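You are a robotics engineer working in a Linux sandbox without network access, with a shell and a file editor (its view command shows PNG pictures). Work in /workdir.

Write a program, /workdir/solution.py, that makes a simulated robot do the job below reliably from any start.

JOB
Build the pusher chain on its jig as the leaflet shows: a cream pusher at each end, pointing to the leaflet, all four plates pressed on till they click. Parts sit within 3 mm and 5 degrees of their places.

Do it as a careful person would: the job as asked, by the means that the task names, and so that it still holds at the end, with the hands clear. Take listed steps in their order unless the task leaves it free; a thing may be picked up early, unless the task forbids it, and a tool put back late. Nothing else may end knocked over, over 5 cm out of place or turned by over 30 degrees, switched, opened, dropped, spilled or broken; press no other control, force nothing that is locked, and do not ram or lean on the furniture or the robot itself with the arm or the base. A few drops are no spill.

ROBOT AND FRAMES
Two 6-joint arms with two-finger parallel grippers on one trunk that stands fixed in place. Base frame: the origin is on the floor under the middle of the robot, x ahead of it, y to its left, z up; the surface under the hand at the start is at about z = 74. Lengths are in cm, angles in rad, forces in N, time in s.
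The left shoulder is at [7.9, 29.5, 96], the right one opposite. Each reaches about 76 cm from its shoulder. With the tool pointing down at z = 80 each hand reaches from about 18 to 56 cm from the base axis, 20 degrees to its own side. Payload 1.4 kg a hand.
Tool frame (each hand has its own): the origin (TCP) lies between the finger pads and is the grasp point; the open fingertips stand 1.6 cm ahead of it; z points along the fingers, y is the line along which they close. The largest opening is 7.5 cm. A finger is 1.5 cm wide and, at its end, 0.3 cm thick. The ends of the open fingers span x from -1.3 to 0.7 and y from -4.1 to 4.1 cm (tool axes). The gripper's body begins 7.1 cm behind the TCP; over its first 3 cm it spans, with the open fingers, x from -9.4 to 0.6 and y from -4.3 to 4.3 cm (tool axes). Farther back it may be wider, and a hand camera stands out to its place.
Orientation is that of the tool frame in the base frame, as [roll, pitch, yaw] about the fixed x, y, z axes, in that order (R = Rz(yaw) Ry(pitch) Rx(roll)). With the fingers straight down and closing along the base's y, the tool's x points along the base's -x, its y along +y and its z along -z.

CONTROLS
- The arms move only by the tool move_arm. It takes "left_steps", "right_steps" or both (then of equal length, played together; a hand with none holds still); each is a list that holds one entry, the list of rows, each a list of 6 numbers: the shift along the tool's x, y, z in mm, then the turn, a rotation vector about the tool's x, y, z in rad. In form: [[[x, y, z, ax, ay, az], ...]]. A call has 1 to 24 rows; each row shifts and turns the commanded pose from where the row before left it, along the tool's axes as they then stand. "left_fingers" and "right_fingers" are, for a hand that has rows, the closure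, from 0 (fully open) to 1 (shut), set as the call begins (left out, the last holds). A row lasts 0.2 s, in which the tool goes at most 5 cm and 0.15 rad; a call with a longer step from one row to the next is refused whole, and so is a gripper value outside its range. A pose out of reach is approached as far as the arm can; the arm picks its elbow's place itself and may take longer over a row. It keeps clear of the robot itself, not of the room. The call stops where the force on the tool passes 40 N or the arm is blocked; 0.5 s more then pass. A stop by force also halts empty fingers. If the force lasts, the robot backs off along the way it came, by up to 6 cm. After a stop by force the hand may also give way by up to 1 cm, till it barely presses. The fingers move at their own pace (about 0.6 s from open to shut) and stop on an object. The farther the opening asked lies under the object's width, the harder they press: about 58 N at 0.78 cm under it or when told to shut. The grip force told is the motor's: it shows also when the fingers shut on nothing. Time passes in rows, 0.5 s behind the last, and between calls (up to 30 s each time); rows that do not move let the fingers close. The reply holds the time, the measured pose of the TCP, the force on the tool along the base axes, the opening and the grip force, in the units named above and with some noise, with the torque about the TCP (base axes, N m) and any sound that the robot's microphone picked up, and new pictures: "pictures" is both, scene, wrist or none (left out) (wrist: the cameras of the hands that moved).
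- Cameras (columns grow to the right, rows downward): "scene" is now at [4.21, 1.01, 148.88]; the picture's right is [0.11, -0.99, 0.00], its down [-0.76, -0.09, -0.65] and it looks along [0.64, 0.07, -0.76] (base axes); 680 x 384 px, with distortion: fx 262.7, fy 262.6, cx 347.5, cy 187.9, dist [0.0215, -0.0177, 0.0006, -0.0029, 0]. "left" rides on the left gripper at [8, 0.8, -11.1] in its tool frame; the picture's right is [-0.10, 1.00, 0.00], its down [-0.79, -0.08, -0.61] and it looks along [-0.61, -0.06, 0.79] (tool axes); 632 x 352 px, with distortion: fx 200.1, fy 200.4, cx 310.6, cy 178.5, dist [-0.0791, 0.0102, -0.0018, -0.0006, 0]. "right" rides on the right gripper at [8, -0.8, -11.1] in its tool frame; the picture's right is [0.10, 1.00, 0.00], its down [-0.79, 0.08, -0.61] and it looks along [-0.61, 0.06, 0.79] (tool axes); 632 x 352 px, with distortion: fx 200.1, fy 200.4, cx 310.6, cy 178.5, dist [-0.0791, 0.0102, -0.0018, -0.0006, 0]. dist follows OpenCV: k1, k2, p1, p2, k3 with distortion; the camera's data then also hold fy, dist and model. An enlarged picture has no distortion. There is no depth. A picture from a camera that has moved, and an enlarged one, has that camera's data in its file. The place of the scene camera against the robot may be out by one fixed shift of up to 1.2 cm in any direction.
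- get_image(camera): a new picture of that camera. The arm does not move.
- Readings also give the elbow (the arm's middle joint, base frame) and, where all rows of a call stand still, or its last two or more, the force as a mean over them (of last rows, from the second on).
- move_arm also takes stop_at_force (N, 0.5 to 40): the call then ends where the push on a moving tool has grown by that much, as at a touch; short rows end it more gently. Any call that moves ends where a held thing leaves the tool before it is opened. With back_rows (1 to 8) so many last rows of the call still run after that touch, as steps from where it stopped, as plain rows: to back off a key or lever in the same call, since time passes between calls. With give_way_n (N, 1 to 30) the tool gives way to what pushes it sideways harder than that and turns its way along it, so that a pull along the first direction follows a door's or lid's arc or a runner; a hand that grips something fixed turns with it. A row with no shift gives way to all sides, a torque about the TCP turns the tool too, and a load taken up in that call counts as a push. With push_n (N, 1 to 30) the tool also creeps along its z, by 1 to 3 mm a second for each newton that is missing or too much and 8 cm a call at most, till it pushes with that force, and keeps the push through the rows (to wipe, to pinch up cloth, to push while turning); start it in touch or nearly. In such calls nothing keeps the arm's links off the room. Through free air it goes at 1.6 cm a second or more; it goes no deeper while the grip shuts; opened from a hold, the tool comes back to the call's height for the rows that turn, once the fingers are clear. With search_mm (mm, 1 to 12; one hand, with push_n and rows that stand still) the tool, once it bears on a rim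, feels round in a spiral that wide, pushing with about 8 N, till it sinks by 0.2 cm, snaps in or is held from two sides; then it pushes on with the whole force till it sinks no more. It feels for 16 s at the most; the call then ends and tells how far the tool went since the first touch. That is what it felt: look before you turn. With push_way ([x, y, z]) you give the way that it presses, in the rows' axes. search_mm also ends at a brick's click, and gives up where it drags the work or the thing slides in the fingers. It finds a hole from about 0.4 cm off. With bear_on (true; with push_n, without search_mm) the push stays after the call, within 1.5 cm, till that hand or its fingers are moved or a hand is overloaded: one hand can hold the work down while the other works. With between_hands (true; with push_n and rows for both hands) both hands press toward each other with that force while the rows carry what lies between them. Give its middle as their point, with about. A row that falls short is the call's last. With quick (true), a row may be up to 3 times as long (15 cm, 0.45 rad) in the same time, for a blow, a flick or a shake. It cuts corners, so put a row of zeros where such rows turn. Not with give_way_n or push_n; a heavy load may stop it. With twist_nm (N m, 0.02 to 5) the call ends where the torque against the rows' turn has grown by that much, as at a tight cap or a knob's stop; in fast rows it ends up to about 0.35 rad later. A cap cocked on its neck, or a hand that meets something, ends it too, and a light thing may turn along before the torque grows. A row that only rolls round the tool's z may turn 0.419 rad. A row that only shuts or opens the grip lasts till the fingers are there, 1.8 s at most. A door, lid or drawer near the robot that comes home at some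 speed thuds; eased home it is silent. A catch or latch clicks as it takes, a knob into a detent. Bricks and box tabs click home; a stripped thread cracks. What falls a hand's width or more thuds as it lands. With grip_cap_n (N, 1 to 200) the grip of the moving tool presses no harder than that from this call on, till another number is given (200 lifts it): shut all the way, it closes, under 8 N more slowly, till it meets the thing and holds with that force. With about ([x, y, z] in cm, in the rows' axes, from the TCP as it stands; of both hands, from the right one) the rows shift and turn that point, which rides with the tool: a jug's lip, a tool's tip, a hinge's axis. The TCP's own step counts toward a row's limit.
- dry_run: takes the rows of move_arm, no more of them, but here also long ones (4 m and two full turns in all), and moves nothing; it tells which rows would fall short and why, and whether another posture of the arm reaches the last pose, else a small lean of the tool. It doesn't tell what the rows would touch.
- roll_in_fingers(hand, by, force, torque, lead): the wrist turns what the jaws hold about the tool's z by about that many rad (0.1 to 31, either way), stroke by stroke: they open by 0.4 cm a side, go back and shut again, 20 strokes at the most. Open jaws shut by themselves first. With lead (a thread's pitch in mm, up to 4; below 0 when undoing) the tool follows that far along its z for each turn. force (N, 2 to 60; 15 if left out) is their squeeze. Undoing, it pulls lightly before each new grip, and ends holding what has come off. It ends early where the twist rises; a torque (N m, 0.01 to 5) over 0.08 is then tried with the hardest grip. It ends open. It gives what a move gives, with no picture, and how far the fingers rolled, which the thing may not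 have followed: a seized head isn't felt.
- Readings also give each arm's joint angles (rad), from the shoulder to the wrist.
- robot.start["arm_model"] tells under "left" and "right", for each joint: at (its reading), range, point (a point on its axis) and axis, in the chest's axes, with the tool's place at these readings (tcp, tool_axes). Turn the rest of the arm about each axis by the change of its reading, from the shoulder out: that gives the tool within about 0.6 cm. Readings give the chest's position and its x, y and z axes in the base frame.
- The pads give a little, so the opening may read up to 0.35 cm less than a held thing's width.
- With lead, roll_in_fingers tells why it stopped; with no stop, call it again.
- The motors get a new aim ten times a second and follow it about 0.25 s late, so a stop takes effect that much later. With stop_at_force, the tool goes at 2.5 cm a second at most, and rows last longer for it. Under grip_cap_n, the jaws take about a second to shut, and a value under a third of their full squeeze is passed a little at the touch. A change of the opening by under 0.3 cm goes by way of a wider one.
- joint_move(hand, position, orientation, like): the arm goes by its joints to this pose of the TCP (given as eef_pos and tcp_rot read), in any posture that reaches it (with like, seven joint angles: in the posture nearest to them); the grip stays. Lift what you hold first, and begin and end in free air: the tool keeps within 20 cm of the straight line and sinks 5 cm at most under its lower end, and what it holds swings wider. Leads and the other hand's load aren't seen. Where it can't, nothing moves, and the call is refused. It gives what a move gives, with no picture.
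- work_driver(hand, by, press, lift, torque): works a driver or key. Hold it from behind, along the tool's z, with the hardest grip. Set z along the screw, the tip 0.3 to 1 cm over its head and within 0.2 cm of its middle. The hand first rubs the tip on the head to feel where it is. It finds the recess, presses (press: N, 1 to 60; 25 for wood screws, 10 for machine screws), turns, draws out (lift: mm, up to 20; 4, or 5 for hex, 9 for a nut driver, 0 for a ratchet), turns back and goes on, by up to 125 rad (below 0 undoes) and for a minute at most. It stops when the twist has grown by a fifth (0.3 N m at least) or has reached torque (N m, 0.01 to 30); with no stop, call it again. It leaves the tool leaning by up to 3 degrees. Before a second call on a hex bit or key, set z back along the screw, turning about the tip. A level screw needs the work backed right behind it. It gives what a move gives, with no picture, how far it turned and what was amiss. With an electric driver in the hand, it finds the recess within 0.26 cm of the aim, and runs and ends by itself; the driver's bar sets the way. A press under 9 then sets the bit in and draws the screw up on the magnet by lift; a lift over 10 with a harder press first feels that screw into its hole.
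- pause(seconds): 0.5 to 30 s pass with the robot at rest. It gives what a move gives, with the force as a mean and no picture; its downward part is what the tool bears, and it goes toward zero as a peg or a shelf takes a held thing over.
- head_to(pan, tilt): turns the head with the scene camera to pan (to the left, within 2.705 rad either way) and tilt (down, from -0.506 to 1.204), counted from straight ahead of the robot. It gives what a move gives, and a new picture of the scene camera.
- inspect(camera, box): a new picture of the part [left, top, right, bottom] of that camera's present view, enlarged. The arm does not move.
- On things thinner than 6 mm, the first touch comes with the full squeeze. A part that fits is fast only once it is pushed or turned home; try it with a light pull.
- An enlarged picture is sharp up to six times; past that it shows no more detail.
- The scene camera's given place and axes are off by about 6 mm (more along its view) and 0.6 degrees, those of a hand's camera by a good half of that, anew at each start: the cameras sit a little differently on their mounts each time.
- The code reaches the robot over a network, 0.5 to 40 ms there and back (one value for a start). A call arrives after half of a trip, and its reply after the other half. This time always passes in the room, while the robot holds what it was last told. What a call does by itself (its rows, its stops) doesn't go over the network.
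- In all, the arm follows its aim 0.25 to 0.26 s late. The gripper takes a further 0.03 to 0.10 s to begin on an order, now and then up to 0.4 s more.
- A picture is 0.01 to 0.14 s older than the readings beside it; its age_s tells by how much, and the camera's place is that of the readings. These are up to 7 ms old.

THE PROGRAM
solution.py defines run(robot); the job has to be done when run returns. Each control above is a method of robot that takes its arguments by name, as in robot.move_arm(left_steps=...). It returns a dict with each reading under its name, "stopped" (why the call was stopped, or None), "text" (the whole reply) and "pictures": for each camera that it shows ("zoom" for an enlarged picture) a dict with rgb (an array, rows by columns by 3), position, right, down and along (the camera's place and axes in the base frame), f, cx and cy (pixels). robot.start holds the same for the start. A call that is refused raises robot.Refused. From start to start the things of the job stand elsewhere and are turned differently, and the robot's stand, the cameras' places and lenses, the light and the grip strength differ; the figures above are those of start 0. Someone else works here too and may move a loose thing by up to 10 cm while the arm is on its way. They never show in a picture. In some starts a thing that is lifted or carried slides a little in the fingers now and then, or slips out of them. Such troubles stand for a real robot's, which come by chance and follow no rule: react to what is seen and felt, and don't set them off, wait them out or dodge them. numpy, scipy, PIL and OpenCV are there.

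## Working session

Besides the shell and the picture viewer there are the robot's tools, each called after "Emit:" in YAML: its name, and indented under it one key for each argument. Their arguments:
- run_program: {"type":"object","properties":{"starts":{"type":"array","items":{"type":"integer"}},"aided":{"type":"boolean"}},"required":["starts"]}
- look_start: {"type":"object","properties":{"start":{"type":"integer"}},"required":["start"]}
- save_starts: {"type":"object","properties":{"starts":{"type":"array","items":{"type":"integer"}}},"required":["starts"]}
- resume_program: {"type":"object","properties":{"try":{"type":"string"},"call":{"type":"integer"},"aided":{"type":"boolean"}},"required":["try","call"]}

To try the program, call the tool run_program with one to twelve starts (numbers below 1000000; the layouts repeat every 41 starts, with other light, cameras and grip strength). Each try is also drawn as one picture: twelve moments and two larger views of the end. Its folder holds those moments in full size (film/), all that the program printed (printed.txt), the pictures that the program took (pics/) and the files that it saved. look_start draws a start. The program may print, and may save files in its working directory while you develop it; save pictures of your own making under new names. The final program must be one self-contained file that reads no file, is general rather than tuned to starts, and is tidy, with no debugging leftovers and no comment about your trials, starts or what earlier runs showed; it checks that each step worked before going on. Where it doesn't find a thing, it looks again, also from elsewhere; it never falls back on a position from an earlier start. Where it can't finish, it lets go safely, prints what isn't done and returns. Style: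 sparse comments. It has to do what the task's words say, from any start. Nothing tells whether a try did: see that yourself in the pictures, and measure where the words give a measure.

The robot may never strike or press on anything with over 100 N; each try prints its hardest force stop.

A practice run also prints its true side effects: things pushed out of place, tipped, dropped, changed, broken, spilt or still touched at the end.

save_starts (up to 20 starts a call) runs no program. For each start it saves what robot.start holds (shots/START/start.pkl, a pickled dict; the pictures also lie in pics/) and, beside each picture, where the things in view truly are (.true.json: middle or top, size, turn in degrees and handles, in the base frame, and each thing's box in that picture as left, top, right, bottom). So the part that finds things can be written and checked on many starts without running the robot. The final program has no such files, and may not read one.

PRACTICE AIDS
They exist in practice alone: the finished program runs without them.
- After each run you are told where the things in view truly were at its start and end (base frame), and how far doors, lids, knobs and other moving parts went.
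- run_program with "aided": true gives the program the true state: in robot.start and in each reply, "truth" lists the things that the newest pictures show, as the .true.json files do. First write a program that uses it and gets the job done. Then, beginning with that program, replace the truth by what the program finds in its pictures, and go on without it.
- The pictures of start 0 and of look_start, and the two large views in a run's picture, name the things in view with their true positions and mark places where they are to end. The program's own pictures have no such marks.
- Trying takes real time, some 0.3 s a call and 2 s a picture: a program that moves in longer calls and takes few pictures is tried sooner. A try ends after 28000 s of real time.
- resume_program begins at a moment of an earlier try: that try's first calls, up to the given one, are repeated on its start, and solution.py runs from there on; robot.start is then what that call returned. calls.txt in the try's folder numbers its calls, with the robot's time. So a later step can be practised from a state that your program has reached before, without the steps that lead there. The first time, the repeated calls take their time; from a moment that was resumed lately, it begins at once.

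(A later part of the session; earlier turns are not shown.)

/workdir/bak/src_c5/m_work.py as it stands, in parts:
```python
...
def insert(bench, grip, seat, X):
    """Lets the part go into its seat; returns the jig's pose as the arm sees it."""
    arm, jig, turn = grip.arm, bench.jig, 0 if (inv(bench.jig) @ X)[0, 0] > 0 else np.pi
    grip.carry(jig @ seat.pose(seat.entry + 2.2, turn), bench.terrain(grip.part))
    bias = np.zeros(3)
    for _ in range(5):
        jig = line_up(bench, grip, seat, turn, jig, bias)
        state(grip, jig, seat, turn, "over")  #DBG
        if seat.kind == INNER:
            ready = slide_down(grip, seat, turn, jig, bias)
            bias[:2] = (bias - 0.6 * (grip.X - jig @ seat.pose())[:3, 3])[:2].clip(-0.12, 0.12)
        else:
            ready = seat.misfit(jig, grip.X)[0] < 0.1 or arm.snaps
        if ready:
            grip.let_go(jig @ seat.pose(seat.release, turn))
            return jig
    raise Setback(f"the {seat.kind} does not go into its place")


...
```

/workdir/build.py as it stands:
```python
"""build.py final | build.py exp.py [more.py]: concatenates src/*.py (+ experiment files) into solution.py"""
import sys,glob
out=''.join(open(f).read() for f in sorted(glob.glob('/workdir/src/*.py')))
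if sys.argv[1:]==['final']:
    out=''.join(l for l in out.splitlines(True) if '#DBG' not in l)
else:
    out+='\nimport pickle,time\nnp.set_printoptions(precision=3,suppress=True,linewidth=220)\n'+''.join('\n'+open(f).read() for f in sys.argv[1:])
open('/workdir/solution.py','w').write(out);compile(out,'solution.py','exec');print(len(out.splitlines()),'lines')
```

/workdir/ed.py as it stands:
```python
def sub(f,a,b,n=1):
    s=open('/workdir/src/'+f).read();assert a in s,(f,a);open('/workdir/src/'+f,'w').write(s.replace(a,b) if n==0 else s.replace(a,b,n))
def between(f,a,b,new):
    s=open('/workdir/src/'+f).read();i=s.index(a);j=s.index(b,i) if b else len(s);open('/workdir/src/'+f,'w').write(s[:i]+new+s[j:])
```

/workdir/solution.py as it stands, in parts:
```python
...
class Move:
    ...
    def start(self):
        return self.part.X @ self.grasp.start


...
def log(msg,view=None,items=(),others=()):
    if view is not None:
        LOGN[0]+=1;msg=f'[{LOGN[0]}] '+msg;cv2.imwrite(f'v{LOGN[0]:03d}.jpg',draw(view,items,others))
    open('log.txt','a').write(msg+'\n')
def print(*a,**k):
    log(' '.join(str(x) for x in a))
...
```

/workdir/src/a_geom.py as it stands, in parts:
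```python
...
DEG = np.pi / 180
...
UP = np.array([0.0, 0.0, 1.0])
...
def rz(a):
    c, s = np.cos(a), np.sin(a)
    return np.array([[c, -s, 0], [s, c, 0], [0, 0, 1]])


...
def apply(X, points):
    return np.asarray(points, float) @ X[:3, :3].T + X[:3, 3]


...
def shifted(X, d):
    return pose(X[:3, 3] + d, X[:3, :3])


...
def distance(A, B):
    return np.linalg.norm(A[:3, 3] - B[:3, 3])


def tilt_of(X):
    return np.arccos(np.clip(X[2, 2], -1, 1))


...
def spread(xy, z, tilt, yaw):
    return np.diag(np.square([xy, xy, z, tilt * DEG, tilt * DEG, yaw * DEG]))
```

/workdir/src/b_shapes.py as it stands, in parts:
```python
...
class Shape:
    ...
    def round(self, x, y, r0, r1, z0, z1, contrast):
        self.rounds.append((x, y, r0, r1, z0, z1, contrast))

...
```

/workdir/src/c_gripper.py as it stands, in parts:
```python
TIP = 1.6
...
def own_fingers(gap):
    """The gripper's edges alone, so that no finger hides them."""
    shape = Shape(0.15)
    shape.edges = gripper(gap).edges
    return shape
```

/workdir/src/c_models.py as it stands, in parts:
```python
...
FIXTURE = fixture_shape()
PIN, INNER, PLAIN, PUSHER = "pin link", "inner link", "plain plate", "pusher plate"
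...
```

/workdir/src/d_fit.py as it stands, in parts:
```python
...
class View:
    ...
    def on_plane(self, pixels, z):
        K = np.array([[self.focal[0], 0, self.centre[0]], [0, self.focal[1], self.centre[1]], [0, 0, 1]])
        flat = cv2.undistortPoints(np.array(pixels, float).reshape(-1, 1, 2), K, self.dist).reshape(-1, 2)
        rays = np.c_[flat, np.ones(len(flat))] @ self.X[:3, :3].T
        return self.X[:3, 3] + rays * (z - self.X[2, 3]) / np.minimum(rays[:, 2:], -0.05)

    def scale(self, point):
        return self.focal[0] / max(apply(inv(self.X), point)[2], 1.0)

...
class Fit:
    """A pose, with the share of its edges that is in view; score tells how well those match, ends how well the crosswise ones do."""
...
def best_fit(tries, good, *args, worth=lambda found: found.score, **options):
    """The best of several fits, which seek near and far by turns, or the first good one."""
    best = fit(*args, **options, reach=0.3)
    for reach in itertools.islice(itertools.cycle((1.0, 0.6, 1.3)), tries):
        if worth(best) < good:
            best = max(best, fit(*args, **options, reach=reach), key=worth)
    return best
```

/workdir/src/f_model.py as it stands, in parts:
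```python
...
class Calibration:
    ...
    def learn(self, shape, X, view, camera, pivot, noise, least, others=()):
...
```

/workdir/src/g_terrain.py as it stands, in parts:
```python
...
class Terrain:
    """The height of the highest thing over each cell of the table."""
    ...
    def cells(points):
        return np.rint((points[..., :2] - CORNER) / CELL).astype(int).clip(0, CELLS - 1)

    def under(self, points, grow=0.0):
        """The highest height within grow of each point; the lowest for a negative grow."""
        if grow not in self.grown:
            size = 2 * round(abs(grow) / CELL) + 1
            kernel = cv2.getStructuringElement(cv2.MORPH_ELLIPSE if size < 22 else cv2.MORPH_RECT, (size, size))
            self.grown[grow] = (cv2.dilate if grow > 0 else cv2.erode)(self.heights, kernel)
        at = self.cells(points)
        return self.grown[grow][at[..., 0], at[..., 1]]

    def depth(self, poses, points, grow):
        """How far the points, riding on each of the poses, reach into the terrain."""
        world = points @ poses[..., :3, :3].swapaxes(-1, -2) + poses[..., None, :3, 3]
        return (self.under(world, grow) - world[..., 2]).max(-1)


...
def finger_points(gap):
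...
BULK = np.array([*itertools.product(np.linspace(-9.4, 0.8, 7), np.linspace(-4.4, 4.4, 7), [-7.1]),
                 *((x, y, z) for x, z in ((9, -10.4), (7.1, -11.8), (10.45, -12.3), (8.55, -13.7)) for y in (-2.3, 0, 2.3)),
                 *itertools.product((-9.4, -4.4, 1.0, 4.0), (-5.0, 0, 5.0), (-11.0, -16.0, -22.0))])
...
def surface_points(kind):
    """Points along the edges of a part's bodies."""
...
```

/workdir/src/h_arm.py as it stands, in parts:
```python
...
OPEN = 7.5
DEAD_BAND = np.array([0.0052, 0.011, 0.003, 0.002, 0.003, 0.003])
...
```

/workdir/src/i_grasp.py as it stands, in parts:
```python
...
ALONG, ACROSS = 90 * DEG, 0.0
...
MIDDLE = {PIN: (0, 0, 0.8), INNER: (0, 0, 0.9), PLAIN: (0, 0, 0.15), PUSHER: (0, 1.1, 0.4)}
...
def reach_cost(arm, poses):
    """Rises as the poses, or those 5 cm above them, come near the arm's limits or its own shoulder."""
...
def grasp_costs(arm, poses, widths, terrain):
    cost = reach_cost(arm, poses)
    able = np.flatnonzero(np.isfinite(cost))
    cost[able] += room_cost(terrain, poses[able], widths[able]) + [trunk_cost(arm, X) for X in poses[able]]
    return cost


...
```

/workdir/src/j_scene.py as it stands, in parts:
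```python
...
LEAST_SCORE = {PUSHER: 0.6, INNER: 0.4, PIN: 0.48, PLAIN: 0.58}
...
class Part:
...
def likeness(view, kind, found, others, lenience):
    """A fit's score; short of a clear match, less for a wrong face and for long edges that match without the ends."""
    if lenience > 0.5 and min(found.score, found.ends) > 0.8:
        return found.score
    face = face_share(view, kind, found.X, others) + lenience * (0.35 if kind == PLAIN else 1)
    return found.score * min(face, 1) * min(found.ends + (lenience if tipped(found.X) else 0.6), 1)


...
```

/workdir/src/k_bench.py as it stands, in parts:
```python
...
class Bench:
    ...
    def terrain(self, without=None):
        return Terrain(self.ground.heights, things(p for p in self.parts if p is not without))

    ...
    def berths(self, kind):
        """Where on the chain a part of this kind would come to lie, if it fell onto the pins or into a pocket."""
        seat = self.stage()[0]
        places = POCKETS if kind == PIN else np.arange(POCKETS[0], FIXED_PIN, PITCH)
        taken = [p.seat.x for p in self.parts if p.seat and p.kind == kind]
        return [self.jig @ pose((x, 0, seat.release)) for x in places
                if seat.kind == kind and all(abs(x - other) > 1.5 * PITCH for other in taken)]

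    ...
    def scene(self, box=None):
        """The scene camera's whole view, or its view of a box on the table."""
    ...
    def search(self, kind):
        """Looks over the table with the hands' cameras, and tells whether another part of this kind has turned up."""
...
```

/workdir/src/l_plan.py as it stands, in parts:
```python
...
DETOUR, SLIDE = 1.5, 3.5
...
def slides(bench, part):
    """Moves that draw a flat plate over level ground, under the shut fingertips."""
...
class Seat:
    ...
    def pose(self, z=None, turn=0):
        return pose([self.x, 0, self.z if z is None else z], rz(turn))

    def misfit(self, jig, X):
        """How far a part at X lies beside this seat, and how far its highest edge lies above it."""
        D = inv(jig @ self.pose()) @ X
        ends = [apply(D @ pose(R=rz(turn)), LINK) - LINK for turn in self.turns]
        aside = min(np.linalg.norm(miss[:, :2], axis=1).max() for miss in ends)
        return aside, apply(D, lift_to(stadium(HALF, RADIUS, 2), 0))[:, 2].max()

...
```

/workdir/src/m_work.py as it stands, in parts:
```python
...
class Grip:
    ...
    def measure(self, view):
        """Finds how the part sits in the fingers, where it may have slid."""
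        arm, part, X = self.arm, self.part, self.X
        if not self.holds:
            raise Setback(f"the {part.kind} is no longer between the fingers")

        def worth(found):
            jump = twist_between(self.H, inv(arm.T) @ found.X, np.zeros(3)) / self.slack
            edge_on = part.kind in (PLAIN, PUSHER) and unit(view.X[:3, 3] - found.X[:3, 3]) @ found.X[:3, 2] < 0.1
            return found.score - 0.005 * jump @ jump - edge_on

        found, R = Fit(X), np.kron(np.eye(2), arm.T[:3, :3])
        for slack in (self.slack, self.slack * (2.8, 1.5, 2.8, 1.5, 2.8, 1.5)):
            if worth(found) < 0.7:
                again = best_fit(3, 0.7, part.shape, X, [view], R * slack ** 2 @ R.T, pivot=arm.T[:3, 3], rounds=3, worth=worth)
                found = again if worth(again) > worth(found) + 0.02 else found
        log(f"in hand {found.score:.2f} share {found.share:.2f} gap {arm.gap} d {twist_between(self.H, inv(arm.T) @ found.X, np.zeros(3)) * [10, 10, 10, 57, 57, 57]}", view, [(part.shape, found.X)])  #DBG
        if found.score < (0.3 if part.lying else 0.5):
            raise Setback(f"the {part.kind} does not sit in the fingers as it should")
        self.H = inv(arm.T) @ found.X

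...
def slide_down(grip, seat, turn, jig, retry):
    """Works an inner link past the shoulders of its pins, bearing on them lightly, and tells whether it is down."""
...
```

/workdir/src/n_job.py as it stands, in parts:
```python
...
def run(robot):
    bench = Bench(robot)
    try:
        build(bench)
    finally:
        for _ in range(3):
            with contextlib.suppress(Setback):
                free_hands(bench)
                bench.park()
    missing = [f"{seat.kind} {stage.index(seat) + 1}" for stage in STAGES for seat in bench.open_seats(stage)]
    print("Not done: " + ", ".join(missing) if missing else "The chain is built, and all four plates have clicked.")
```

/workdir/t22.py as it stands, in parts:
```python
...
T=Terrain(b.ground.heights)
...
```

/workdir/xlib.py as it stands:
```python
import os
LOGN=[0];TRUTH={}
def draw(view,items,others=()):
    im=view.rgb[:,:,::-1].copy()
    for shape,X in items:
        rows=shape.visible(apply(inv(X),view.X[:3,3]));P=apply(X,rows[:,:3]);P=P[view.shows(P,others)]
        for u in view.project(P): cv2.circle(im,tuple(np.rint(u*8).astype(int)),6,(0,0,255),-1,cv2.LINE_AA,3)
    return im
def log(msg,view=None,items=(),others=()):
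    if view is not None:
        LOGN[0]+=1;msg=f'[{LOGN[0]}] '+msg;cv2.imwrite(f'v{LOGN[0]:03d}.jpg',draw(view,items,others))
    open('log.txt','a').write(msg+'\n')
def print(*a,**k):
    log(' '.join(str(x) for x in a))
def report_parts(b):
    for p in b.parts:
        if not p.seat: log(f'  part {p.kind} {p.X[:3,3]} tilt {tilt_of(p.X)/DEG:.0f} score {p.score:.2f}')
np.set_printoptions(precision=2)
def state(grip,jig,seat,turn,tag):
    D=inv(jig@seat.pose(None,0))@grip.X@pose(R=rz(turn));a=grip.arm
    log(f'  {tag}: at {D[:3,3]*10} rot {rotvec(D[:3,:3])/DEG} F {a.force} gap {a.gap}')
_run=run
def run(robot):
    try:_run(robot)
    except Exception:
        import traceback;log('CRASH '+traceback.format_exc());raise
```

```bash
cd /workdir && cat src/b_shapes.py src/d_fit.py; cat > lint.py <<'E'
import ast,re,collections
src=open('/workdir/solution.py').read();t=ast.parse(src)
uses=collections.Counter()
for n in ast.walk(t):
    if isinstance(n,ast.Name) and isinstance(n.ctx,ast.Load):uses[n.id]+=1
    if isinstance(n,ast.Attribute) and isinstance(n.ctx,ast.Load):uses[n.attr]+=1
    if isinstance(n,ast.Constant) and isinstance(n.value,str):uses[n.value]+=1
for n in ast.walk(t):
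    if isinstance(n,(ast.FunctionDef,ast.ClassDef)) and not uses[n.name] and not n.name.startswith('__'):print('unused def',n.name,n.lineno)
    if isinstance(n,ast.Attribute) and isinstance(n.ctx,ast.Store) and not uses[n.attr]:print('unused attr',n.attr,n.lineno)
    if isinstance(n,(ast.Import,ast.ImportFrom)):
        for a in n.names:
            if not uses[a.asname or a.name]:print('unused import',a.name)
    if isinstance(n,ast.FunctionDef):
        loads={m.id for m in ast.walk(n) if isinstance(m,ast.Name) and isinstance(m.ctx,ast.Load)}
        for m in ast.walk(n):
            if isinstance(m,ast.Name) and isinstance(m.ctx,ast.Store) and m.id not in loads and m.id!='_':print('unused local',n.name,m.id,m.lineno)
        for a in n.args.args:
            if a.arg not in loads and a.arg!='self':print('unused arg',n.name,a.arg)
for n in t.body:
    if isinstance(n,ast.Assign):
        for m in ast.walk(n):
            if isinstance(m,ast.Name) and isinstance(m.ctx,ast.Store) and not uses[m.id]:print('unused const',m.id)
import builtins
defs={n.name for n in ast.walk(t) if isinstance(n,(ast.FunctionDef,ast.ClassDef))}|{n.id for n in ast.walk(t) if isinstance(n,ast.Name) and not isinstance(n.ctx,ast.Load)}|{n.arg for n in ast.walk(t) if isinstance(n,ast.arg)}|{a.asname or a.name for n in ast.walk(t) if isinstance(n,(ast.Import,ast.ImportFrom)) for a in n.names}|{n.name for n in ast.walk(t) if isinstance(n,ast.ExceptHandler)}|set(dir(builtins))
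for n in ast.walk(t):
    if isinstance(n,ast.Name) and n.id not in defs:print('UNDEFINED',n.id,n.lineno)
for m in re.finditer(r'\n{4,}',src):print('blank',src[:m.start()].count('\n'))
print('long',[(i+1,len(l)) for i,l in enumerate(src.splitlines()) if len(l)>132])
print('prints',[l.strip()[:80] for l in src.splitlines() if 'print(' in l or 'log(' in l.replace('np.log(','')])
E
python build.py final && python lint.py
```

```text
# ---------------------------------------------------------------- shapes

# An edge is sought as a fall of this mix of red, green and blue from inside to outside.
# ANY and FAINT edges may be of any colour, and FAINT ones may be missing.
ANY, FAINT, WARM, NEUTRAL, BRIGHT, BLUE, DARK = range(7)
CONTRAST = np.array([[0, 0, 0], [0, 0, 0], [1, 0, -1], [1, -1, 0], [.5, .6, .5], [0, -1, 1], [-.5, -.6, -.5]], np.float32)


def rect(x0, x1, y0, y1):
    return np.array([[x0, y0], [x1, y0], [x1, y1], [x0, y1]], float)


def circle(x, y, r, n=24):
    a = np.arange(n) * 2 * np.pi / n
    return np.c_[x + r * np.cos(a), y + r * np.sin(a)]


def stadium(half, r, n=12):
    a = np.linspace(-np.pi / 2, np.pi / 2, n + 1)
    end = np.c_[half + r * np.cos(a), r * np.sin(a)]
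    return np.r_[end, -end]


def lift_to(outline, z):
    return np.c_[outline, np.full(len(outline), z)]


class Solid:
    """A convex body."""

    def __init__(self, points):
        self.points = np.array(points, float)
        self.planes = np.unique(ConvexHull(self.points).equations.round(6), axis=0)
        self.middle = (self.points.min(0) + self.points.max(0)) / 2
        self.radius = np.linalg.norm(self.points - self.middle, axis=1).max()

    def gap(self, points):
        """A lower bound of each point's distance, negative inside."""
        return (points @ self.planes[:, :3].T + self.planes[:, 3]).max(-1)

    def hides(self, points, eye, grow):
        rays = eye - points
        along = np.clip(((self.middle - points) * rays).sum(1) / (rays * rays).sum(1), 0, 1)
        near = np.linalg.norm(points + along[:, None] * rays - self.middle, axis=1) < self.radius + 2 * abs(grow)
        hidden = np.zeros(len(points), bool)
        if near.any():
            start = points[near] @ self.planes[:, :3].T + self.planes[:, 3] - grow
            rate = rays[near] @ self.planes[:, :3].T
            rate[np.abs(rate) < 1e-9] = 1e-9
            t = -start / rate
            hidden[near] = np.where(rate < 0, t, 0).max(1).clip(0) < np.where(rate > 0, t, 1).min(1).clip(max=1)
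        return hidden


def prism(outline, z0, z1):
    return Solid(np.r_[lift_to(outline, z0), lift_to(outline, z1)])


class Shape:
    """Convex bodies, with the edges that a camera can see of them."""

    def __init__(self, step):
        self.step, self.solids, self.rounds = step, [], []
        self.edges = np.zeros((0, 11))
        self.flips, self.height = 0, -np.inf

    def reversible(self, height):
        """Declares that the edges so far look the same from below, as those of a body of this height."""
        self.flips, self.height = len(self.edges), height

    def body(self, outline, z0, z1):
        self.solids.append(prism(outline, z0, z1))

    def line(self, points, inward, contrast, rim=False, step=None):
        """Edge points along a polyline; a rim counts only where the body ends in the picture."""
        points = np.array(points, float)
        run = np.r_[0, np.linalg.norm(np.diff(points, axis=0), axis=1).cumsum()]
        n = max(2, round(run[-1] / (step or self.step)))
        s = (np.arange(n) + 0.5) * run[-1] / n
        at = np.stack([np.interp(s, run, c) for c in points.T], 1)
        tangent = unit(np.diff(points, axis=0))[np.searchsorted(run, s) - 1]
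        self.edges = np.r_[self.edges, np.c_[at, tangent, inward(tangent), np.full(n, contrast), np.full(n, rim)]]

    def loop(self, outline, z, contrast, hole=False, rim=False, step=None):
        closed = lift_to(np.r_[outline, outline[:1]], z)
        runs = [closed[i:i + 2] for i in range(4)] if len(outline) == 4 else [closed]
        for run in runs:
            if len(run) == 2:
                run = run + np.outer([1, -1], unit(run[1] - run[0])) * 0.12
            self.line(run, lambda t: np.cross(UP, t) * (-1 if hole else 1), contrast, rim, step)

    def foot(self, outline, z, contrast, step=None):
        closed = lift_to(np.r_[outline, outline[:1]], z)
        self.line(closed, lambda t: np.cross(UP, t) * 0.05 + UP, contrast, step=step)

    def round(self, x, y, r0, r1, z0, z1, contrast):
        self.rounds.append((x, y, r0, r1, z0, z1, contrast))

    def add(self, other, X, thin=1):
        """Takes in another shape that stands upright at the pose X."""
        self.solids += [Solid(apply(X, solid.points)) for solid in other.solids]
        e, R = other.edges[::thin], X[:3, :3]
        self.edges = np.r_[self.edges, np.c_[apply(X, e[:, :3]), e[:, 3:6] @ R.T, e[:, 6:9] @ R.T, e[:, 9:]]]
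        for x, y, r0, r1, z0, z1, contrast in other.rounds:
            self.round(*apply(X, (x, y, 0))[:2], r0, r1, z0 + X[2, 3], z1 + X[2, 3], contrast)

    def visible(self, eye):
        """Rows of point, tangent, inward direction and contrast, seen from the eye."""
        rows = [self.edges.copy()]
        if eye[2] < self.height / 2:
            rows[0][:self.flips, 2:9:3] = (self.height, 0, 0) - self.edges[:self.flips, 2:9:3]
        for x, y, r0, r1, z0, z1, contrast in self.rounds:
            ahead = np.r_[eye[:2] - (x, y), 0]
            cosine = r0 / max(np.linalg.norm(ahead), r0)
            if cosine > 0.3:
                continue
            n = max(2, round((z1 - z0) / self.step))
            k = (np.arange(n)[:, None] + 0.5) / n
            for side in (1, -1):
                out = unit(ahead) * cosine + side * np.cross(UP, unit(ahead)) * np.sqrt(1 - cosine ** 2)
                a, b = (x, y, z0) + out * r0, (x, y, z1) + out * r1
                rows.append(np.c_[a + k * (b - a), np.tile(np.r_[unit(b - a), -out, contrast, 0], (n, 1))])
        rows = np.concatenate(rows)
        rows = rows[(rows[:, 10] == 0) | (((eye - rows[:, :3]) * rows[:, 6:9]).sum(1) > 0)]
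        return rows[~self.hides(rows[:, :3], eye, -0.012)]

    def hides(self, points, eye, grow):
        hidden = np.zeros(len(points), bool)
        for solid in self.solids:
            hidden |= solid.hides(points, eye, grow)
        return hidden

    def gap(self, points, within=2.0):
        least = np.full(len(points), within)
        for solid in self.solids:
            near = np.linalg.norm(points - solid.middle, axis=1) < solid.radius + within
            if near.any():
                least[near] = np.minimum(least[near], solid.gap(points[near]))
        return least


# ---------------------------------------------------------------- fitting shapes to pictures

class View:
    """A picture with its camera's pose X; blockers are (shape, pose) pairs that ride with the camera."""

    def __init__(self, picture, X=None):
        self.rgb = picture["rgb"]
        self.image = cv2.GaussianBlur(self.rgb.astype(np.float32), (0, 0), 0.7)
        self.size = np.array(self.rgb.shape[1::-1])
        self.focal = np.array([picture["f"], picture.get("fy", picture["f"])])
        self.centre = np.array([picture["cx"], picture["cy"]]) - 0.5
        self.dist = np.array(picture.get("dist", np.zeros(5)), float)
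        axes = Rotation.from_matrix(np.c_[picture["right"], picture["down"], picture["along"]]).as_matrix()
        self.told = pose(picture["position"], axes)
        self.X = self.told if X is None else X
        self.blockers = []

    def project(self, points):
        c = apply(inv(self.X), np.atleast_2d(points))
        x, y = (c[:, :2] / np.maximum(c[:, 2:], 1e-3)).T
        k1, k2, p1, p2, k3 = self.dist
        r2 = np.minimum(x * x + y * y, 6.0)
        radial = 1 + r2 * (k1 + r2 * (k2 + r2 * k3))
        u = x * radial + 2 * p1 * x * y + p2 * (r2 + 2 * x * x)
        v = y * radial + 2 * p2 * x * y + p1 * (r2 + 2 * y * y)
        return np.c_[u, v] * self.focal + self.centre

    def on_plane(self, pixels, z):
        K = np.array([[self.focal[0], 0, self.centre[0]], [0, self.focal[1], self.centre[1]], [0, 0, 1]])
        flat = cv2.undistortPoints(np.array(pixels, float).reshape(-1, 1, 2), K, self.dist).reshape(-1, 2)
        rays = np.c_[flat, np.ones(len(flat))] @ self.X[:3, :3].T
        return self.X[:3, 3] + rays * (z - self.X[2, 3]) / np.minimum(rays[:, 2:], -0.05)

    def scale(self, point):
        return self.focal[0] / max(apply(inv(self.X), point)[2], 1.0)

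    def shows(self, points, others=(), border=3):
        uv = self.project(points)
        seen = ((uv > border) & (uv < self.size - 1 - border)).all(1)
        for shape, X in [*others, *((s, self.X @ B) for s, B in self.blockers)]:
            back = inv(X)
            seen[seen] = ~shape.hides(apply(back, points[seen]), apply(back, self.X[:3, 3]), 0.05)
        return seen

    def sample(self, uv):
        uv = uv.astype(np.float32)
        return cv2.remap(self.image, uv[..., 0], uv[..., 1], cv2.INTER_LINEAR, borderMode=cv2.BORDER_REPLICATE)


class Probe:
    """Edge strength across a shape's projected edges, and how each edge moves with the shape's pose."""

    def __init__(self, view, shape, X, pivot, reach, others):
        rows = shape.visible(apply(inv(X), view.X[:3, 3]))
        self.total = len(rows)
        self.rows = rows = rows[view.shows(apply(X, rows[:, :3]), others)]
        self.reach, self.count = reach, len(rows)
        self.points = points = apply(X, rows[:, :3])
        if not self.count:
            return
        self.uv = uv = view.project(points)
        slope = np.stack([view.project(points + d * 1e-3) - uv for d in np.eye(3)], 2) / 1e-3
        tangent = unit(np.einsum("nij,nj->ni", slope, rows[:, 3:6] @ X[:3, :3].T))
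        inward = np.einsum("nij,nj->ni", slope, rows[:, 6:9] @ X[:3, :3].T)
        normal = tangent[:, ::-1] * (1, -1)
        self.normal = normal = normal * np.where((normal * inward).sum(1) > 0, -1, 1)[:, None]
        shift = np.einsum("ni,nij->nj", normal, slope)
        self.crosswise = np.abs((normal * unit(slope @ X[:3, 0])).sum(1)) > 0.66
        self.J = np.c_[shift, np.cross(points - pivot, shift)]
        grid = uv[:, None] + np.arange(-reach - 1, reach + 2)[None, :, None] * normal[:, None]
        before, after = view.sample(grid - tangent[:, None]), view.sample(grid + tangent[:, None])
        colour = (before + after + view.sample(grid)) / 3
        fall = colour[:, :-2] - colour[:, 2:]
        mix = CONTRAST[rows[:, 9].astype(int)]
        free = (rows[:, 9] <= FAINT)[:, None]
        across = np.where(free, np.linalg.norm(fall, axis=2), np.einsum("nsc,nc->ns", fall, mix).clip(0))
        lengthwise = np.linalg.norm(after - before, axis=2)[:, 1:-1]
        self.rise = across / np.sqrt(colour[:, 1:-1].mean(2) / 100 + 0.15)
        self.strength = self.rise ** 2 / (self.rise ** 2 + 10.0 ** 2)
        self.strength *= across ** 2 / (across ** 2 + 2 * lengthwise ** 2 + 1e-3)

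    def peaks(self, most=4):
        """Offsets in pixels and strengths of the best edges across each point."""
        left, mid, right = self.rise[:, :-2], self.rise[:, 1:-1], self.rise[:, 2:]
        worth = np.where((mid >= left) & (mid > right), self.strength[:, 1:-1] * (1 + mid / 300), 0)
        offset = np.arange(1 - self.reach, self.reach) + 0.5 * (left - right) / np.minimum(left - 2 * mid + right, -1e-6)
        best = np.argsort(-worth, axis=1)[:, :most]
        return np.take_along_axis(offset, best, 1), np.take_along_axis(worth, best, 1).clip(max=1)


class Fit:
    """A pose, with the share of its edges that is in view; score tells how well those match, ends how well the crosswise ones do."""

    def __init__(self, X, score=0.0, ends=0.0, count=0, info=np.zeros((6, 6)), share=0.0):
        self.X, self.score, self.ends, self.count, self.info, self.share = X, score, ends, count, info, share


def search(probes, mean, cov):
    """The twist that lays most edge points on edges, by ever narrower random sampling."""
    prior, centre, width = np.linalg.inv(cov), mean, cov
    for blur in (3.0, 2.0, 1.5, 1.0, 0.7):
        tries = np.r_[[centre], RNG.multivariate_normal(centre, width, 500, method="eigh")]
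        worth = -0.01 * np.einsum("ki,ij,kj->k", tries - mean, prior, tries - mean) / 6
        for p in probes:
            keep = slice(None, None, 1 + p.count // 200)
            sigma = blur * max(1, p.reach / 16)
            table = cv2.GaussianBlur(p.strength[keep].astype(np.float32), (0, 1), sigma, sigmaY=0.01) * np.sqrt(sigma)
            at = np.rint(tries @ p.J[keep].T).astype(int) + p.reach
            inside = (at >= 0) & (at <= 2 * p.reach)
            worth += (table[np.arange(len(table)), at.clip(0, 2 * p.reach)] * inside).mean(1) / len(probes)
        elite = tries[np.argsort(-worth)[:25]]
        centre, width = elite[0], np.cov(elite.T) + cov * 2e-3
    return centre


def settle(probes, mean, cov, start, widths):
    """Robust least squares on the nearest edges; the last unknowns are each picture's edge bloom."""
    n = len(probes)
    J = np.concatenate([np.c_[p.J, np.tile(np.eye(n)[i], (p.count, 1))] for i, p in enumerate(probes)])
    offset, worth = (np.concatenate(a) for a in zip(*(p.peaks() for p in probes)))
    prior = np.eye(6 + n) / 0.3 ** 2
    prior[:6, :6] = np.linalg.inv(cov)
    mean, x = np.r_[mean, np.zeros(n)], np.r_[start, np.zeros(n)]
    for width in widths:
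        miss = offset - (J @ x)[:, None]
        pull = worth ** 2 * np.exp(-0.5 * (miss / width) ** 2)
        total = pull.sum(1) + 1e-9
        weight = total / (total + 0.15) / max(1.2, width) ** 2
        data = J.T @ (J * weight[:, None])
        x = x + np.linalg.solve(data + prior, J.T @ (weight * (pull * miss).sum(1) / total) + prior @ (mean - x))
    support = (worth * np.exp(-0.5 * ((offset - (J @ x)[:, None]) / 0.9) ** 2)).max(1)
    bloom = data[6:, 6:] + prior[6:, 6:]
    return x[:6], data[:6, :6] - data[:6, 6:] @ np.linalg.solve(bloom, data[6:, :6]), support


def fit(shape, X, views, cov, others=(), pivot=None, rounds=2, reach=1.0):
    """The pose near X (within cov, about the pivot) at which the shape matches the views."""
    pivot = X[:3, 3] if pivot is None else pivot
    now, width = X, cov * reach ** 2
    for turn in range(rounds + 2):
        wide = turn < rounds
        here = apply(now @ inv(X), pivot)
        extent = np.linalg.norm(apply(now, shape.edges[:, :3]) - here, axis=1).mean()
        slack = np.sqrt(np.diag(width)[:3].max() + np.diag(width)[3:].max() * extent ** 2)
        probes = [Probe(v, shape, now, here, int(np.clip(2.2 * slack * v.scale(here), 5, 48)) if wide else 5, others)
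                  for v in views]
        total = sum(p.total for p in probes)
        probes = [p for p in probes if p.count >= 8]
        if not probes:
            return Fit(X)
        mean = twist_between(now, X, here)
        if wide:
            guess = search(probes, np.zeros(6), width)
            step, info, support = settle(probes, mean, cov, guess, (2.5, 2, 1.5, 1.5))
            width = width * 0.15
        else:
            step, info, support = settle(probes, mean, cov, np.zeros(6), (1.5, 1, 0.8, 0.6, 0.6, 0.6))
        now = moved(now, step, here)
    rows = np.concatenate([p.rows for p in probes])
    due, crosswise = np.where(rows[:, 9] == FAINT, support, 1), np.concatenate([p.crosswise for p in probes])
    ends = (support[crosswise].sum() + 1) / (due[crosswise].sum() + 1)
    return Fit(now, support.sum() / (due.sum() + 1e-9), ends, len(support), info, len(support) / total)


def best_fit(tries, good, *args, worth=lambda found: found.score, **options):
    """The best of several fits, which seek near and far by turns, or the first good one."""
    best = fit(*args, **options, reach=0.3)
    for reach in itertools.islice(itertools.cycle((1.0, 0.6, 1.3)), tries):
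        if worth(best) < good:
            best = max(best, fit(*args, **options, reach=reach), key=worth)
    return best
2076 lines
unused def on_plane 480
blank 281
blank 687
long [(544, 133), (1060, 133), (1237, 136), (1434, 134), (1479, 146), (1495, 134), (1517, 134), (1610, 138)]
prints ['print("Setback:", setback)', 'print("Not done: " + ", ".join(missing) if missing else "The chain is built, and']
```

```bash
cd /workdir && awk 'length>126 {print FILENAME": "$0}' src/*.py | grep -v '#DBG'; sed -n 278,286p solution.py | cat -A | cut -c1-60; sed -n 685,692p solution.py | cat -A | cut -c1-60
```

```text
src/d_fit.py:     """A pose, with the share of its edges that is in view; score tells how well those match, ends how well the crosswise ones do."""
src/h_arm.py:         self.drag = np.where(np.abs(went) > 0.006, np.sign(went), self.drag + (last - self.aim - went) / DEAD_BAND).clip(-1, 1)
src/i_grasp.py:                 for x, closing, width, risk in ((0, ACROSS, 1.8, 0), (-1, ACROSS, 1.8, 0), (1, ACROSS, 1.8, 0), (0, ALONG, 5.4, 0.8))
src/i_grasp.py:     """Grasps of a link that lies on its side. Let go nearly upright, it falls onto its plate; held across, it stays as it is."""
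src/i_grasp.py:             lowest = min(apply(rest, surface_points(kind))[:, 2].min(), apply(rest @ G, finger_points(width))[:, 2].min() - 0.2)
src/j_scene.py:     right = hue[:, 2] > np.maximum(hue[:, 0] + 0.09, hue[:, 1] + 0.07) if kind == INNER else np.linalg.norm(hue - 1 / 3, axis=1) < 0.085
src/j_scene.py:                   if worth > 0.27 and bench.table.heights[tuple(Terrain.cells(X[:3, 3]))] and face_share(view, kind, X) > 0.45)
src/j_scene.py:             yield Part(kind, X, spread(0.2, 0.2, 2, 2), total / max(sum(f.share for f in fits), 0.6 * len(views)), checked=True)
src/k_bench.py:             found = best_fit(3, 0.7, FIXTURE, rough.X, [self.scene((x - 21, x + 9, y - 23, y + 19))], spread(0.4, 0.6, 0.6, 0.6))
src/k_bench.py:         """Finds the loose parts anew, with a hand's camera too where there has been trouble. Links known to have tumbled are kept."""
src/k_bench.py:         """Poses from which the hand's camera sees the targets that way in the tool's axes, each as unlike the others as can be."""
src/k_bench.py:         poses = poses[(reach_cost(arm, poses) < 0.6) & (poses[:, 0, 3] > 27) & (terrain.depth(poses, np.r_[BULK, finger_points(OPEN)], 3.0) < -4)]
src/k_bench.py:             arm.cal.learn(own_fingers(round(arm.gap, 2)), np.eye(4), view, arm.cal.lens, UP * TIP, spread(0.02, 0.04, 0.6, 0.6), 0.55)
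src/k_bench.py:         guesses += [(X, spread(0.25, 0.25, 3, 3)) for X in self.berths(part.kind) if self.mishaps and distance(X, part.X) < 3.5]
src/k_bench.py:         fits = [best_fit(3, 0.75, part.shape, X, [view], cov, others, apply(X, MIDDLE[part.kind]), rounds=3) for X, cov in guesses]
src/k_bench.py:         if likeness(view, part.kind, found, others, 0.8) < LEAST_SCORE[part.kind] * (0.75 if part.lying else 1) or found.share < 0.25:
src/l_plan.py:             table[:, a, some] = costs[arm][some] + (grasp_costs(arm, poses[0], width[some], terrain) if exact else reach_cost(arm, poses))
src/l_plan.py:         path = np.array([shifted(part.X, bench.jig[:3, :3] @ rz(way * 45 * DEG)[:, 0] * d) for d in np.linspace(0, length, 7)])
src/l_plan.py:             costs = np.array([sum(grasp_costs(arm, X @ G, width, terrain) for X in path[::6]) / 2 + risk for arm in bench.arms])
src/l_plan.py:     for move in slides(bench, part) if part.kind == PLAIN and tilt_of(part.X) < 4 * DEG and best.cost > SLIDE + DETOUR else ():
src/m_work.py:                 again = best_fit(3, 0.7, part.shape, X, [view], R * slack ** 2 @ R.T, pivot=arm.T[:3, 3], rounds=3, worth=worth)
src/m_work.py:         if slide_down(grip, seat, turn, jig, retry) if seat.kind == INNER else arm.caught or seat.misfit(jig, grip.X)[0] < 0.1:
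def own_fingers(gap):$
    """The gripper's edges alone, so that no finger hides th
    shape = Shape(0.15)$
    shape.edges = gripper(gap).edges$
    return shape$
$
$
$
$
        return [stances(range(0, 360 if kind == PUSHER else 
    rolls = (0, 25, 50), (tilt_of(ON_ITS_SIDE[kind]) / DEG,)
    groups = [stances(range(a, a + 180, 9), list(itertools.p
    return [[shifted(X, UP - apply(X, MIDDLE[kind])) for X i
$
$
$
$
```

```bash
cd /workdir && cat > /tmp/e.py <<'E'
from ed import *
import glob
between('d_fit.py','    def on_plane(','    def scale(','')
sub('d_fit.py','''        self.told = pose(picture["position"], axes)
        self.X = self.told if X is None else X
''','''        self.X = pose(picture["position"], axes) if X is None else X
''')
sub('d_fit.py','''"""A pose, with the share of its edges that is in view; score tells how well those match, ends how well the crosswise ones do."""''','''"""A pose and the share of its edges in view; score tells how well those match, ends how well the crosswise ones do."""''')
sub('h_arm.py','''        self.drag = np.where(np.abs(went) > 0.006, np.sign(went), self.drag + (last - self.aim - went) / DEAD_BAND).clip(-1, 1)
''','''        taken_up = self.drag + (last - self.aim - went) / DEAD_BAND
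        self.drag = np.where(np.abs(went) > 0.006, np.sign(went), taken_up).clip(-1, 1)
''')
sub('i_grasp.py','''in ((0, ACROSS, 1.8, 0), (-1, ACROSS, 1.8, 0), (1, ACROSS, 1.8, 0), (0, ALONG, 5.4, 0.8))''','''in (*((x, ACROSS, 1.8, 0) for x in (0, -1, 1)), (0, ALONG, 5.4, 0.8))''')
sub('i_grasp.py','''"""Grasps of a link that lies on its side. Let go nearly upright, it falls onto its plate; held across, it stays as it is."""''','''"""Grasps of a link on its side. Let go nearly upright, it falls onto its plate; held across, it stays as it is."""''')
sub('i_grasp.py','''            lowest = min(apply(rest, surface_points(kind))[:, 2].min(), apply(rest @ G, finger_points(width))[:, 2].min() - 0.2)
''','''            lowest = min(apply(rest, surface_points(kind))[:, 2].min(),
                         apply(rest @ G, finger_points(width))[:, 2].min() - 0.2)
''')
sub('j_scene.py','''    right = hue[:, 2] > np.maximum(hue[:, 0] + 0.09, hue[:, 1] + 0.07) if kind == INNER else np.linalg.norm(hue - 1 / 3, axis=1) < 0.085
''','''    blue, grey = hue[:, 2] > np.maximum(hue[:, 0] + 0.09, hue[:, 1] + 0.07), np.linalg.norm(hue - 1 / 3, axis=1) < 0.085
    right = blue if kind == INNER else grey
''')
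sub('j_scene.py','''if worth > 0.27 and bench.table.heights[tuple(Terrain.cells(X[:3, 3]))] and face_share''','''if worth > 0.27 and bench.table.under(X[:3, 3]) and face_share''')
sub('j_scene.py','''            yield Part(kind, X, spread(0.2, 0.2, 2, 2), total / max(sum(f.share for f in fits), 0.6 * len(views)), checked=True)
''','''            score = total / max(sum(f.share for f in fits), 0.6 * len(views))
            yield Part(kind, X, spread(0.2, 0.2, 2, 2), score, checked=True)
''')
sub('k_bench.py','''            found = best_fit(3, 0.7, FIXTURE, rough.X, [self.scene((x - 21, x + 9, y - 23, y + 19))], spread(0.4, 0.6, 0.6, 0.6))
''','''            close = self.scene((x - 21, x + 9, y - 23, y + 19))
            found = best_fit(3, 0.7, FIXTURE, rough.X, [close], spread(0.4, 0.6, 0.6, 0.6))
''')
sub('k_bench.py','''"""Finds the loose parts anew, with a hand's camera too where there has been trouble. Links known to have tumbled are kept."""''','''"""Finds the loose parts anew, with a hand's camera too where there was trouble. Known tumbled links are kept."""''')
sub('k_bench.py','''"""Poses from which the hand's camera sees the targets that way in the tool's axes, each as unlike the others as can be."""''','''"""Poses, as unlike as can be, from which the hand's camera sees the targets that way in the tool's axes."""''')
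sub('k_bench.py','''        poses = poses[(reach_cost(arm, poses) < 0.6) & (poses[:, 0, 3] > 27) & (terrain.depth(poses, np.r_[BULK, finger_points(OPEN)], 3.0) < -4)]
''','''        clear = terrain.depth(poses, np.r_[BULK, finger_points(OPEN)], 3.0) < -4
        poses = poses[clear & (reach_cost(arm, poses) < 0.6) & (poses[:, 0, 3] > 27)]
''')
sub('k_bench.py','''            arm.cal.learn(own_fingers(round(arm.gap, 2)), np.eye(4), view, arm.cal.lens, UP * TIP, spread(0.02, 0.04, 0.6, 0.6), 0.55)
''','''            fingers = own_fingers(round(arm.gap, 2))
            arm.cal.learn(fingers, np.eye(4), view, arm.cal.lens, UP * TIP, spread(0.02, 0.04, 0.6, 0.6), 0.55)
''')
sub('k_bench.py','''        guesses += [(X, spread(0.25, 0.25, 3, 3)) for X in self.berths(part.kind) if self.mishaps and distance(X, part.X) < 3.5]
        fits = [best_fit(3, 0.75, part.shape, X, [view], cov, others, apply(X, MIDDLE[part.kind]), rounds=3) for X, cov in guesses]
''','''        if self.mishaps:
            guesses += [(X, spread(0.25, 0.25, 3, 3)) for X in self.berths(part.kind) if distance(X, part.X) < 3.5]
        fits = [best_fit(3, 0.75, part.shape, X, [view], cov, others, apply(X, MIDDLE[part.kind]), rounds=3)
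                for X, cov in guesses]
''')
sub('k_bench.py','''        if likeness(view, part.kind, found, others, 0.8) < LEAST_SCORE[part.kind] * (0.75 if part.lying else 1) or found.share < 0.25:
''','''        least = LEAST_SCORE[part.kind] * (0.75 if part.lying else 1)
        if likeness(view, part.kind, found, others, 0.8) < least or found.share < 0.25:
''')
sub('l_plan.py','''            table[:, a, some] = costs[arm][some] + (grasp_costs(arm, poses[0], width[some], terrain) if exact else reach_cost(arm, poses))
''','''            there = grasp_costs(arm, poses[0], width[some], terrain) if exact else reach_cost(arm, poses)
            table[:, a, some] = costs[arm][some] + there
''')
sub('l_plan.py','''        path = np.array([shifted(part.X, bench.jig[:3, :3] @ rz(way * 45 * DEG)[:, 0] * d) for d in np.linspace(0, length, 7)])
''','''        heading = bench.jig[:3, :3] @ rz(way * 45 * DEG)[:, 0]
        path = np.array([shifted(part.X, heading * d) for d in np.linspace(0, length, 7)])
''')
sub('l_plan.py','''            costs = np.array([sum(grasp_costs(arm, X @ G, width, terrain) for X in path[::6]) / 2 + risk for arm in bench.arms])
''','''            costs = risk + np.mean([[grasp_costs(arm, X @ G, width, terrain) for arm in bench.arms] for X in path[::6]], 0)
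''')
sub('l_plan.py','''    for move in slides(bench, part) if part.kind == PLAIN and tilt_of(part.X) < 4 * DEG and best.cost > SLIDE + DETOUR else ():
''','''    flat = part.kind == PLAIN and tilt_of(part.X) < 4 * DEG
    for move in slides(bench, part) if flat and best.cost > SLIDE + DETOUR else ():
''')
sub('m_work.py','''        found, R = Fit(X), np.kron(np.eye(2), arm.T[:3, :3])
''','''        found, R, tcp = Fit(X), np.kron(np.eye(2), arm.T[:3, :3]), arm.T[:3, 3]
''')
sub('m_work.py','pivot=arm.T[:3, 3], rounds=3, worth=worth)','pivot=tcp, rounds=3, worth=worth)')
sub('m_work.py','''        if slide_down(grip, seat, turn, jig, retry) if seat.kind == INNER else arm.caught or seat.misfit(jig, grip.X)[0] < 0.1:
''','''        if seat.kind == INNER:
            ready = slide_down(grip, seat, turn, jig, retry)
        else:
            ready = arm.caught or seat.misfit(jig, grip.X)[0] < 0.1
        if ready:
''')
sub('g_terrain.py','''        if grow not in self.grown:
''','''        if grow not in self.grown:
''')
for f in sorted(glob.glob('src/*.py')):
    s=open(f).read();open(f,'w').write(('' if 'a_geom' in f else '\n\n')+s.strip('\n')+'\n')
E
PYTHONPATH=. python /tmp/e.py && python build.py final && python lint.py && head -c 300 src/c_gripper.py && python t23.py runs/024_start3/drop3.pkl | tail -n +4 | head -3 && python t22.py 0 | head -5
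```

```text
2084 lines
long []
prints ['print("Setback:", setback)', 'print("Not done: " + ", ".join(missing) if missing else "The chain is built, and']


TIP = 1.6
TIP_FRONT, TIP_BACK = 0.69, -0.49


def finger_section(z, gap):
    """Inner and outer y and the back edge's x of a finger at z along the tool."""
    outer = np.interp(-z, [-TIP, 1.17, 6.0], [0.265, 0.75, 2.75])
    back = np.interp(-z, [-TIP, 2.0, 3.8, 4.5, 5.2], [TIP_BACK, -3.44, -5.7[ 55.368 -20.782  74.024] 1 0.98 False [0.984 0.978 1.    1.   ] True
[32.109 18.238 74.671] 49 0.95 False [0.947 0.917 1.    1.   ] True
[37.099 -7.775 75.744] 13 0.7 False [0.89  0.981 0.683 0.945] False
[ 19.4 -14.3   0. ] 107 4.1 r1.8/23(4.1)  1.2
[17.6 -6.8  0. ] 42 1.0 r1.8/15(1.0)  0.5
[  3.  -11.6   0.6] 177 1.5 l1.8/8(1.5)  0.5
[ 0.9 -5.4  0. ] 6 inf l0.0/15>(6.2) [-1.5 -0. ] 2.5
[ 14.  -12.3   0.6] 105 1.0 r1.8/15(1.0)  0.5
```

```bash
cd /workdir && python build.py xlib.py && cp -r src bak/src_c10a; cat > chk.py <<'E'
"""chk.py RUN: setbacks per start"""
import sys,glob,re,itertools
for d in sorted(glob.glob(f'/workdir/runs/{sys.argv[1]}_start*'),key=lambda d:int(d.split('start')[1])):
    import os
    f=d+'/log.txt' if os.path.exists(d+'/log.txt') else d+'/printed.txt'
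    L=[l.strip()[:110] for l in open(f) if re.search('DROP|Setback|NOT SEAT|CRASH|Not done|AGAIN|chain is built|blocked|slide to',l)]
    s=int(d.split('start')[1])
    print(s,f'(L{s%41})',' | '.join((f'{len(list(g))}x ' if 0 else '')+k.replace('Setback: ','').replace('The chain is built, and all four plates have clicked.','OK')+(f' x{n}' if (n:=len(list(g)))>1 else '') for k,g in itertools.groupby(L)))
E
```

```text
2141 lines
```

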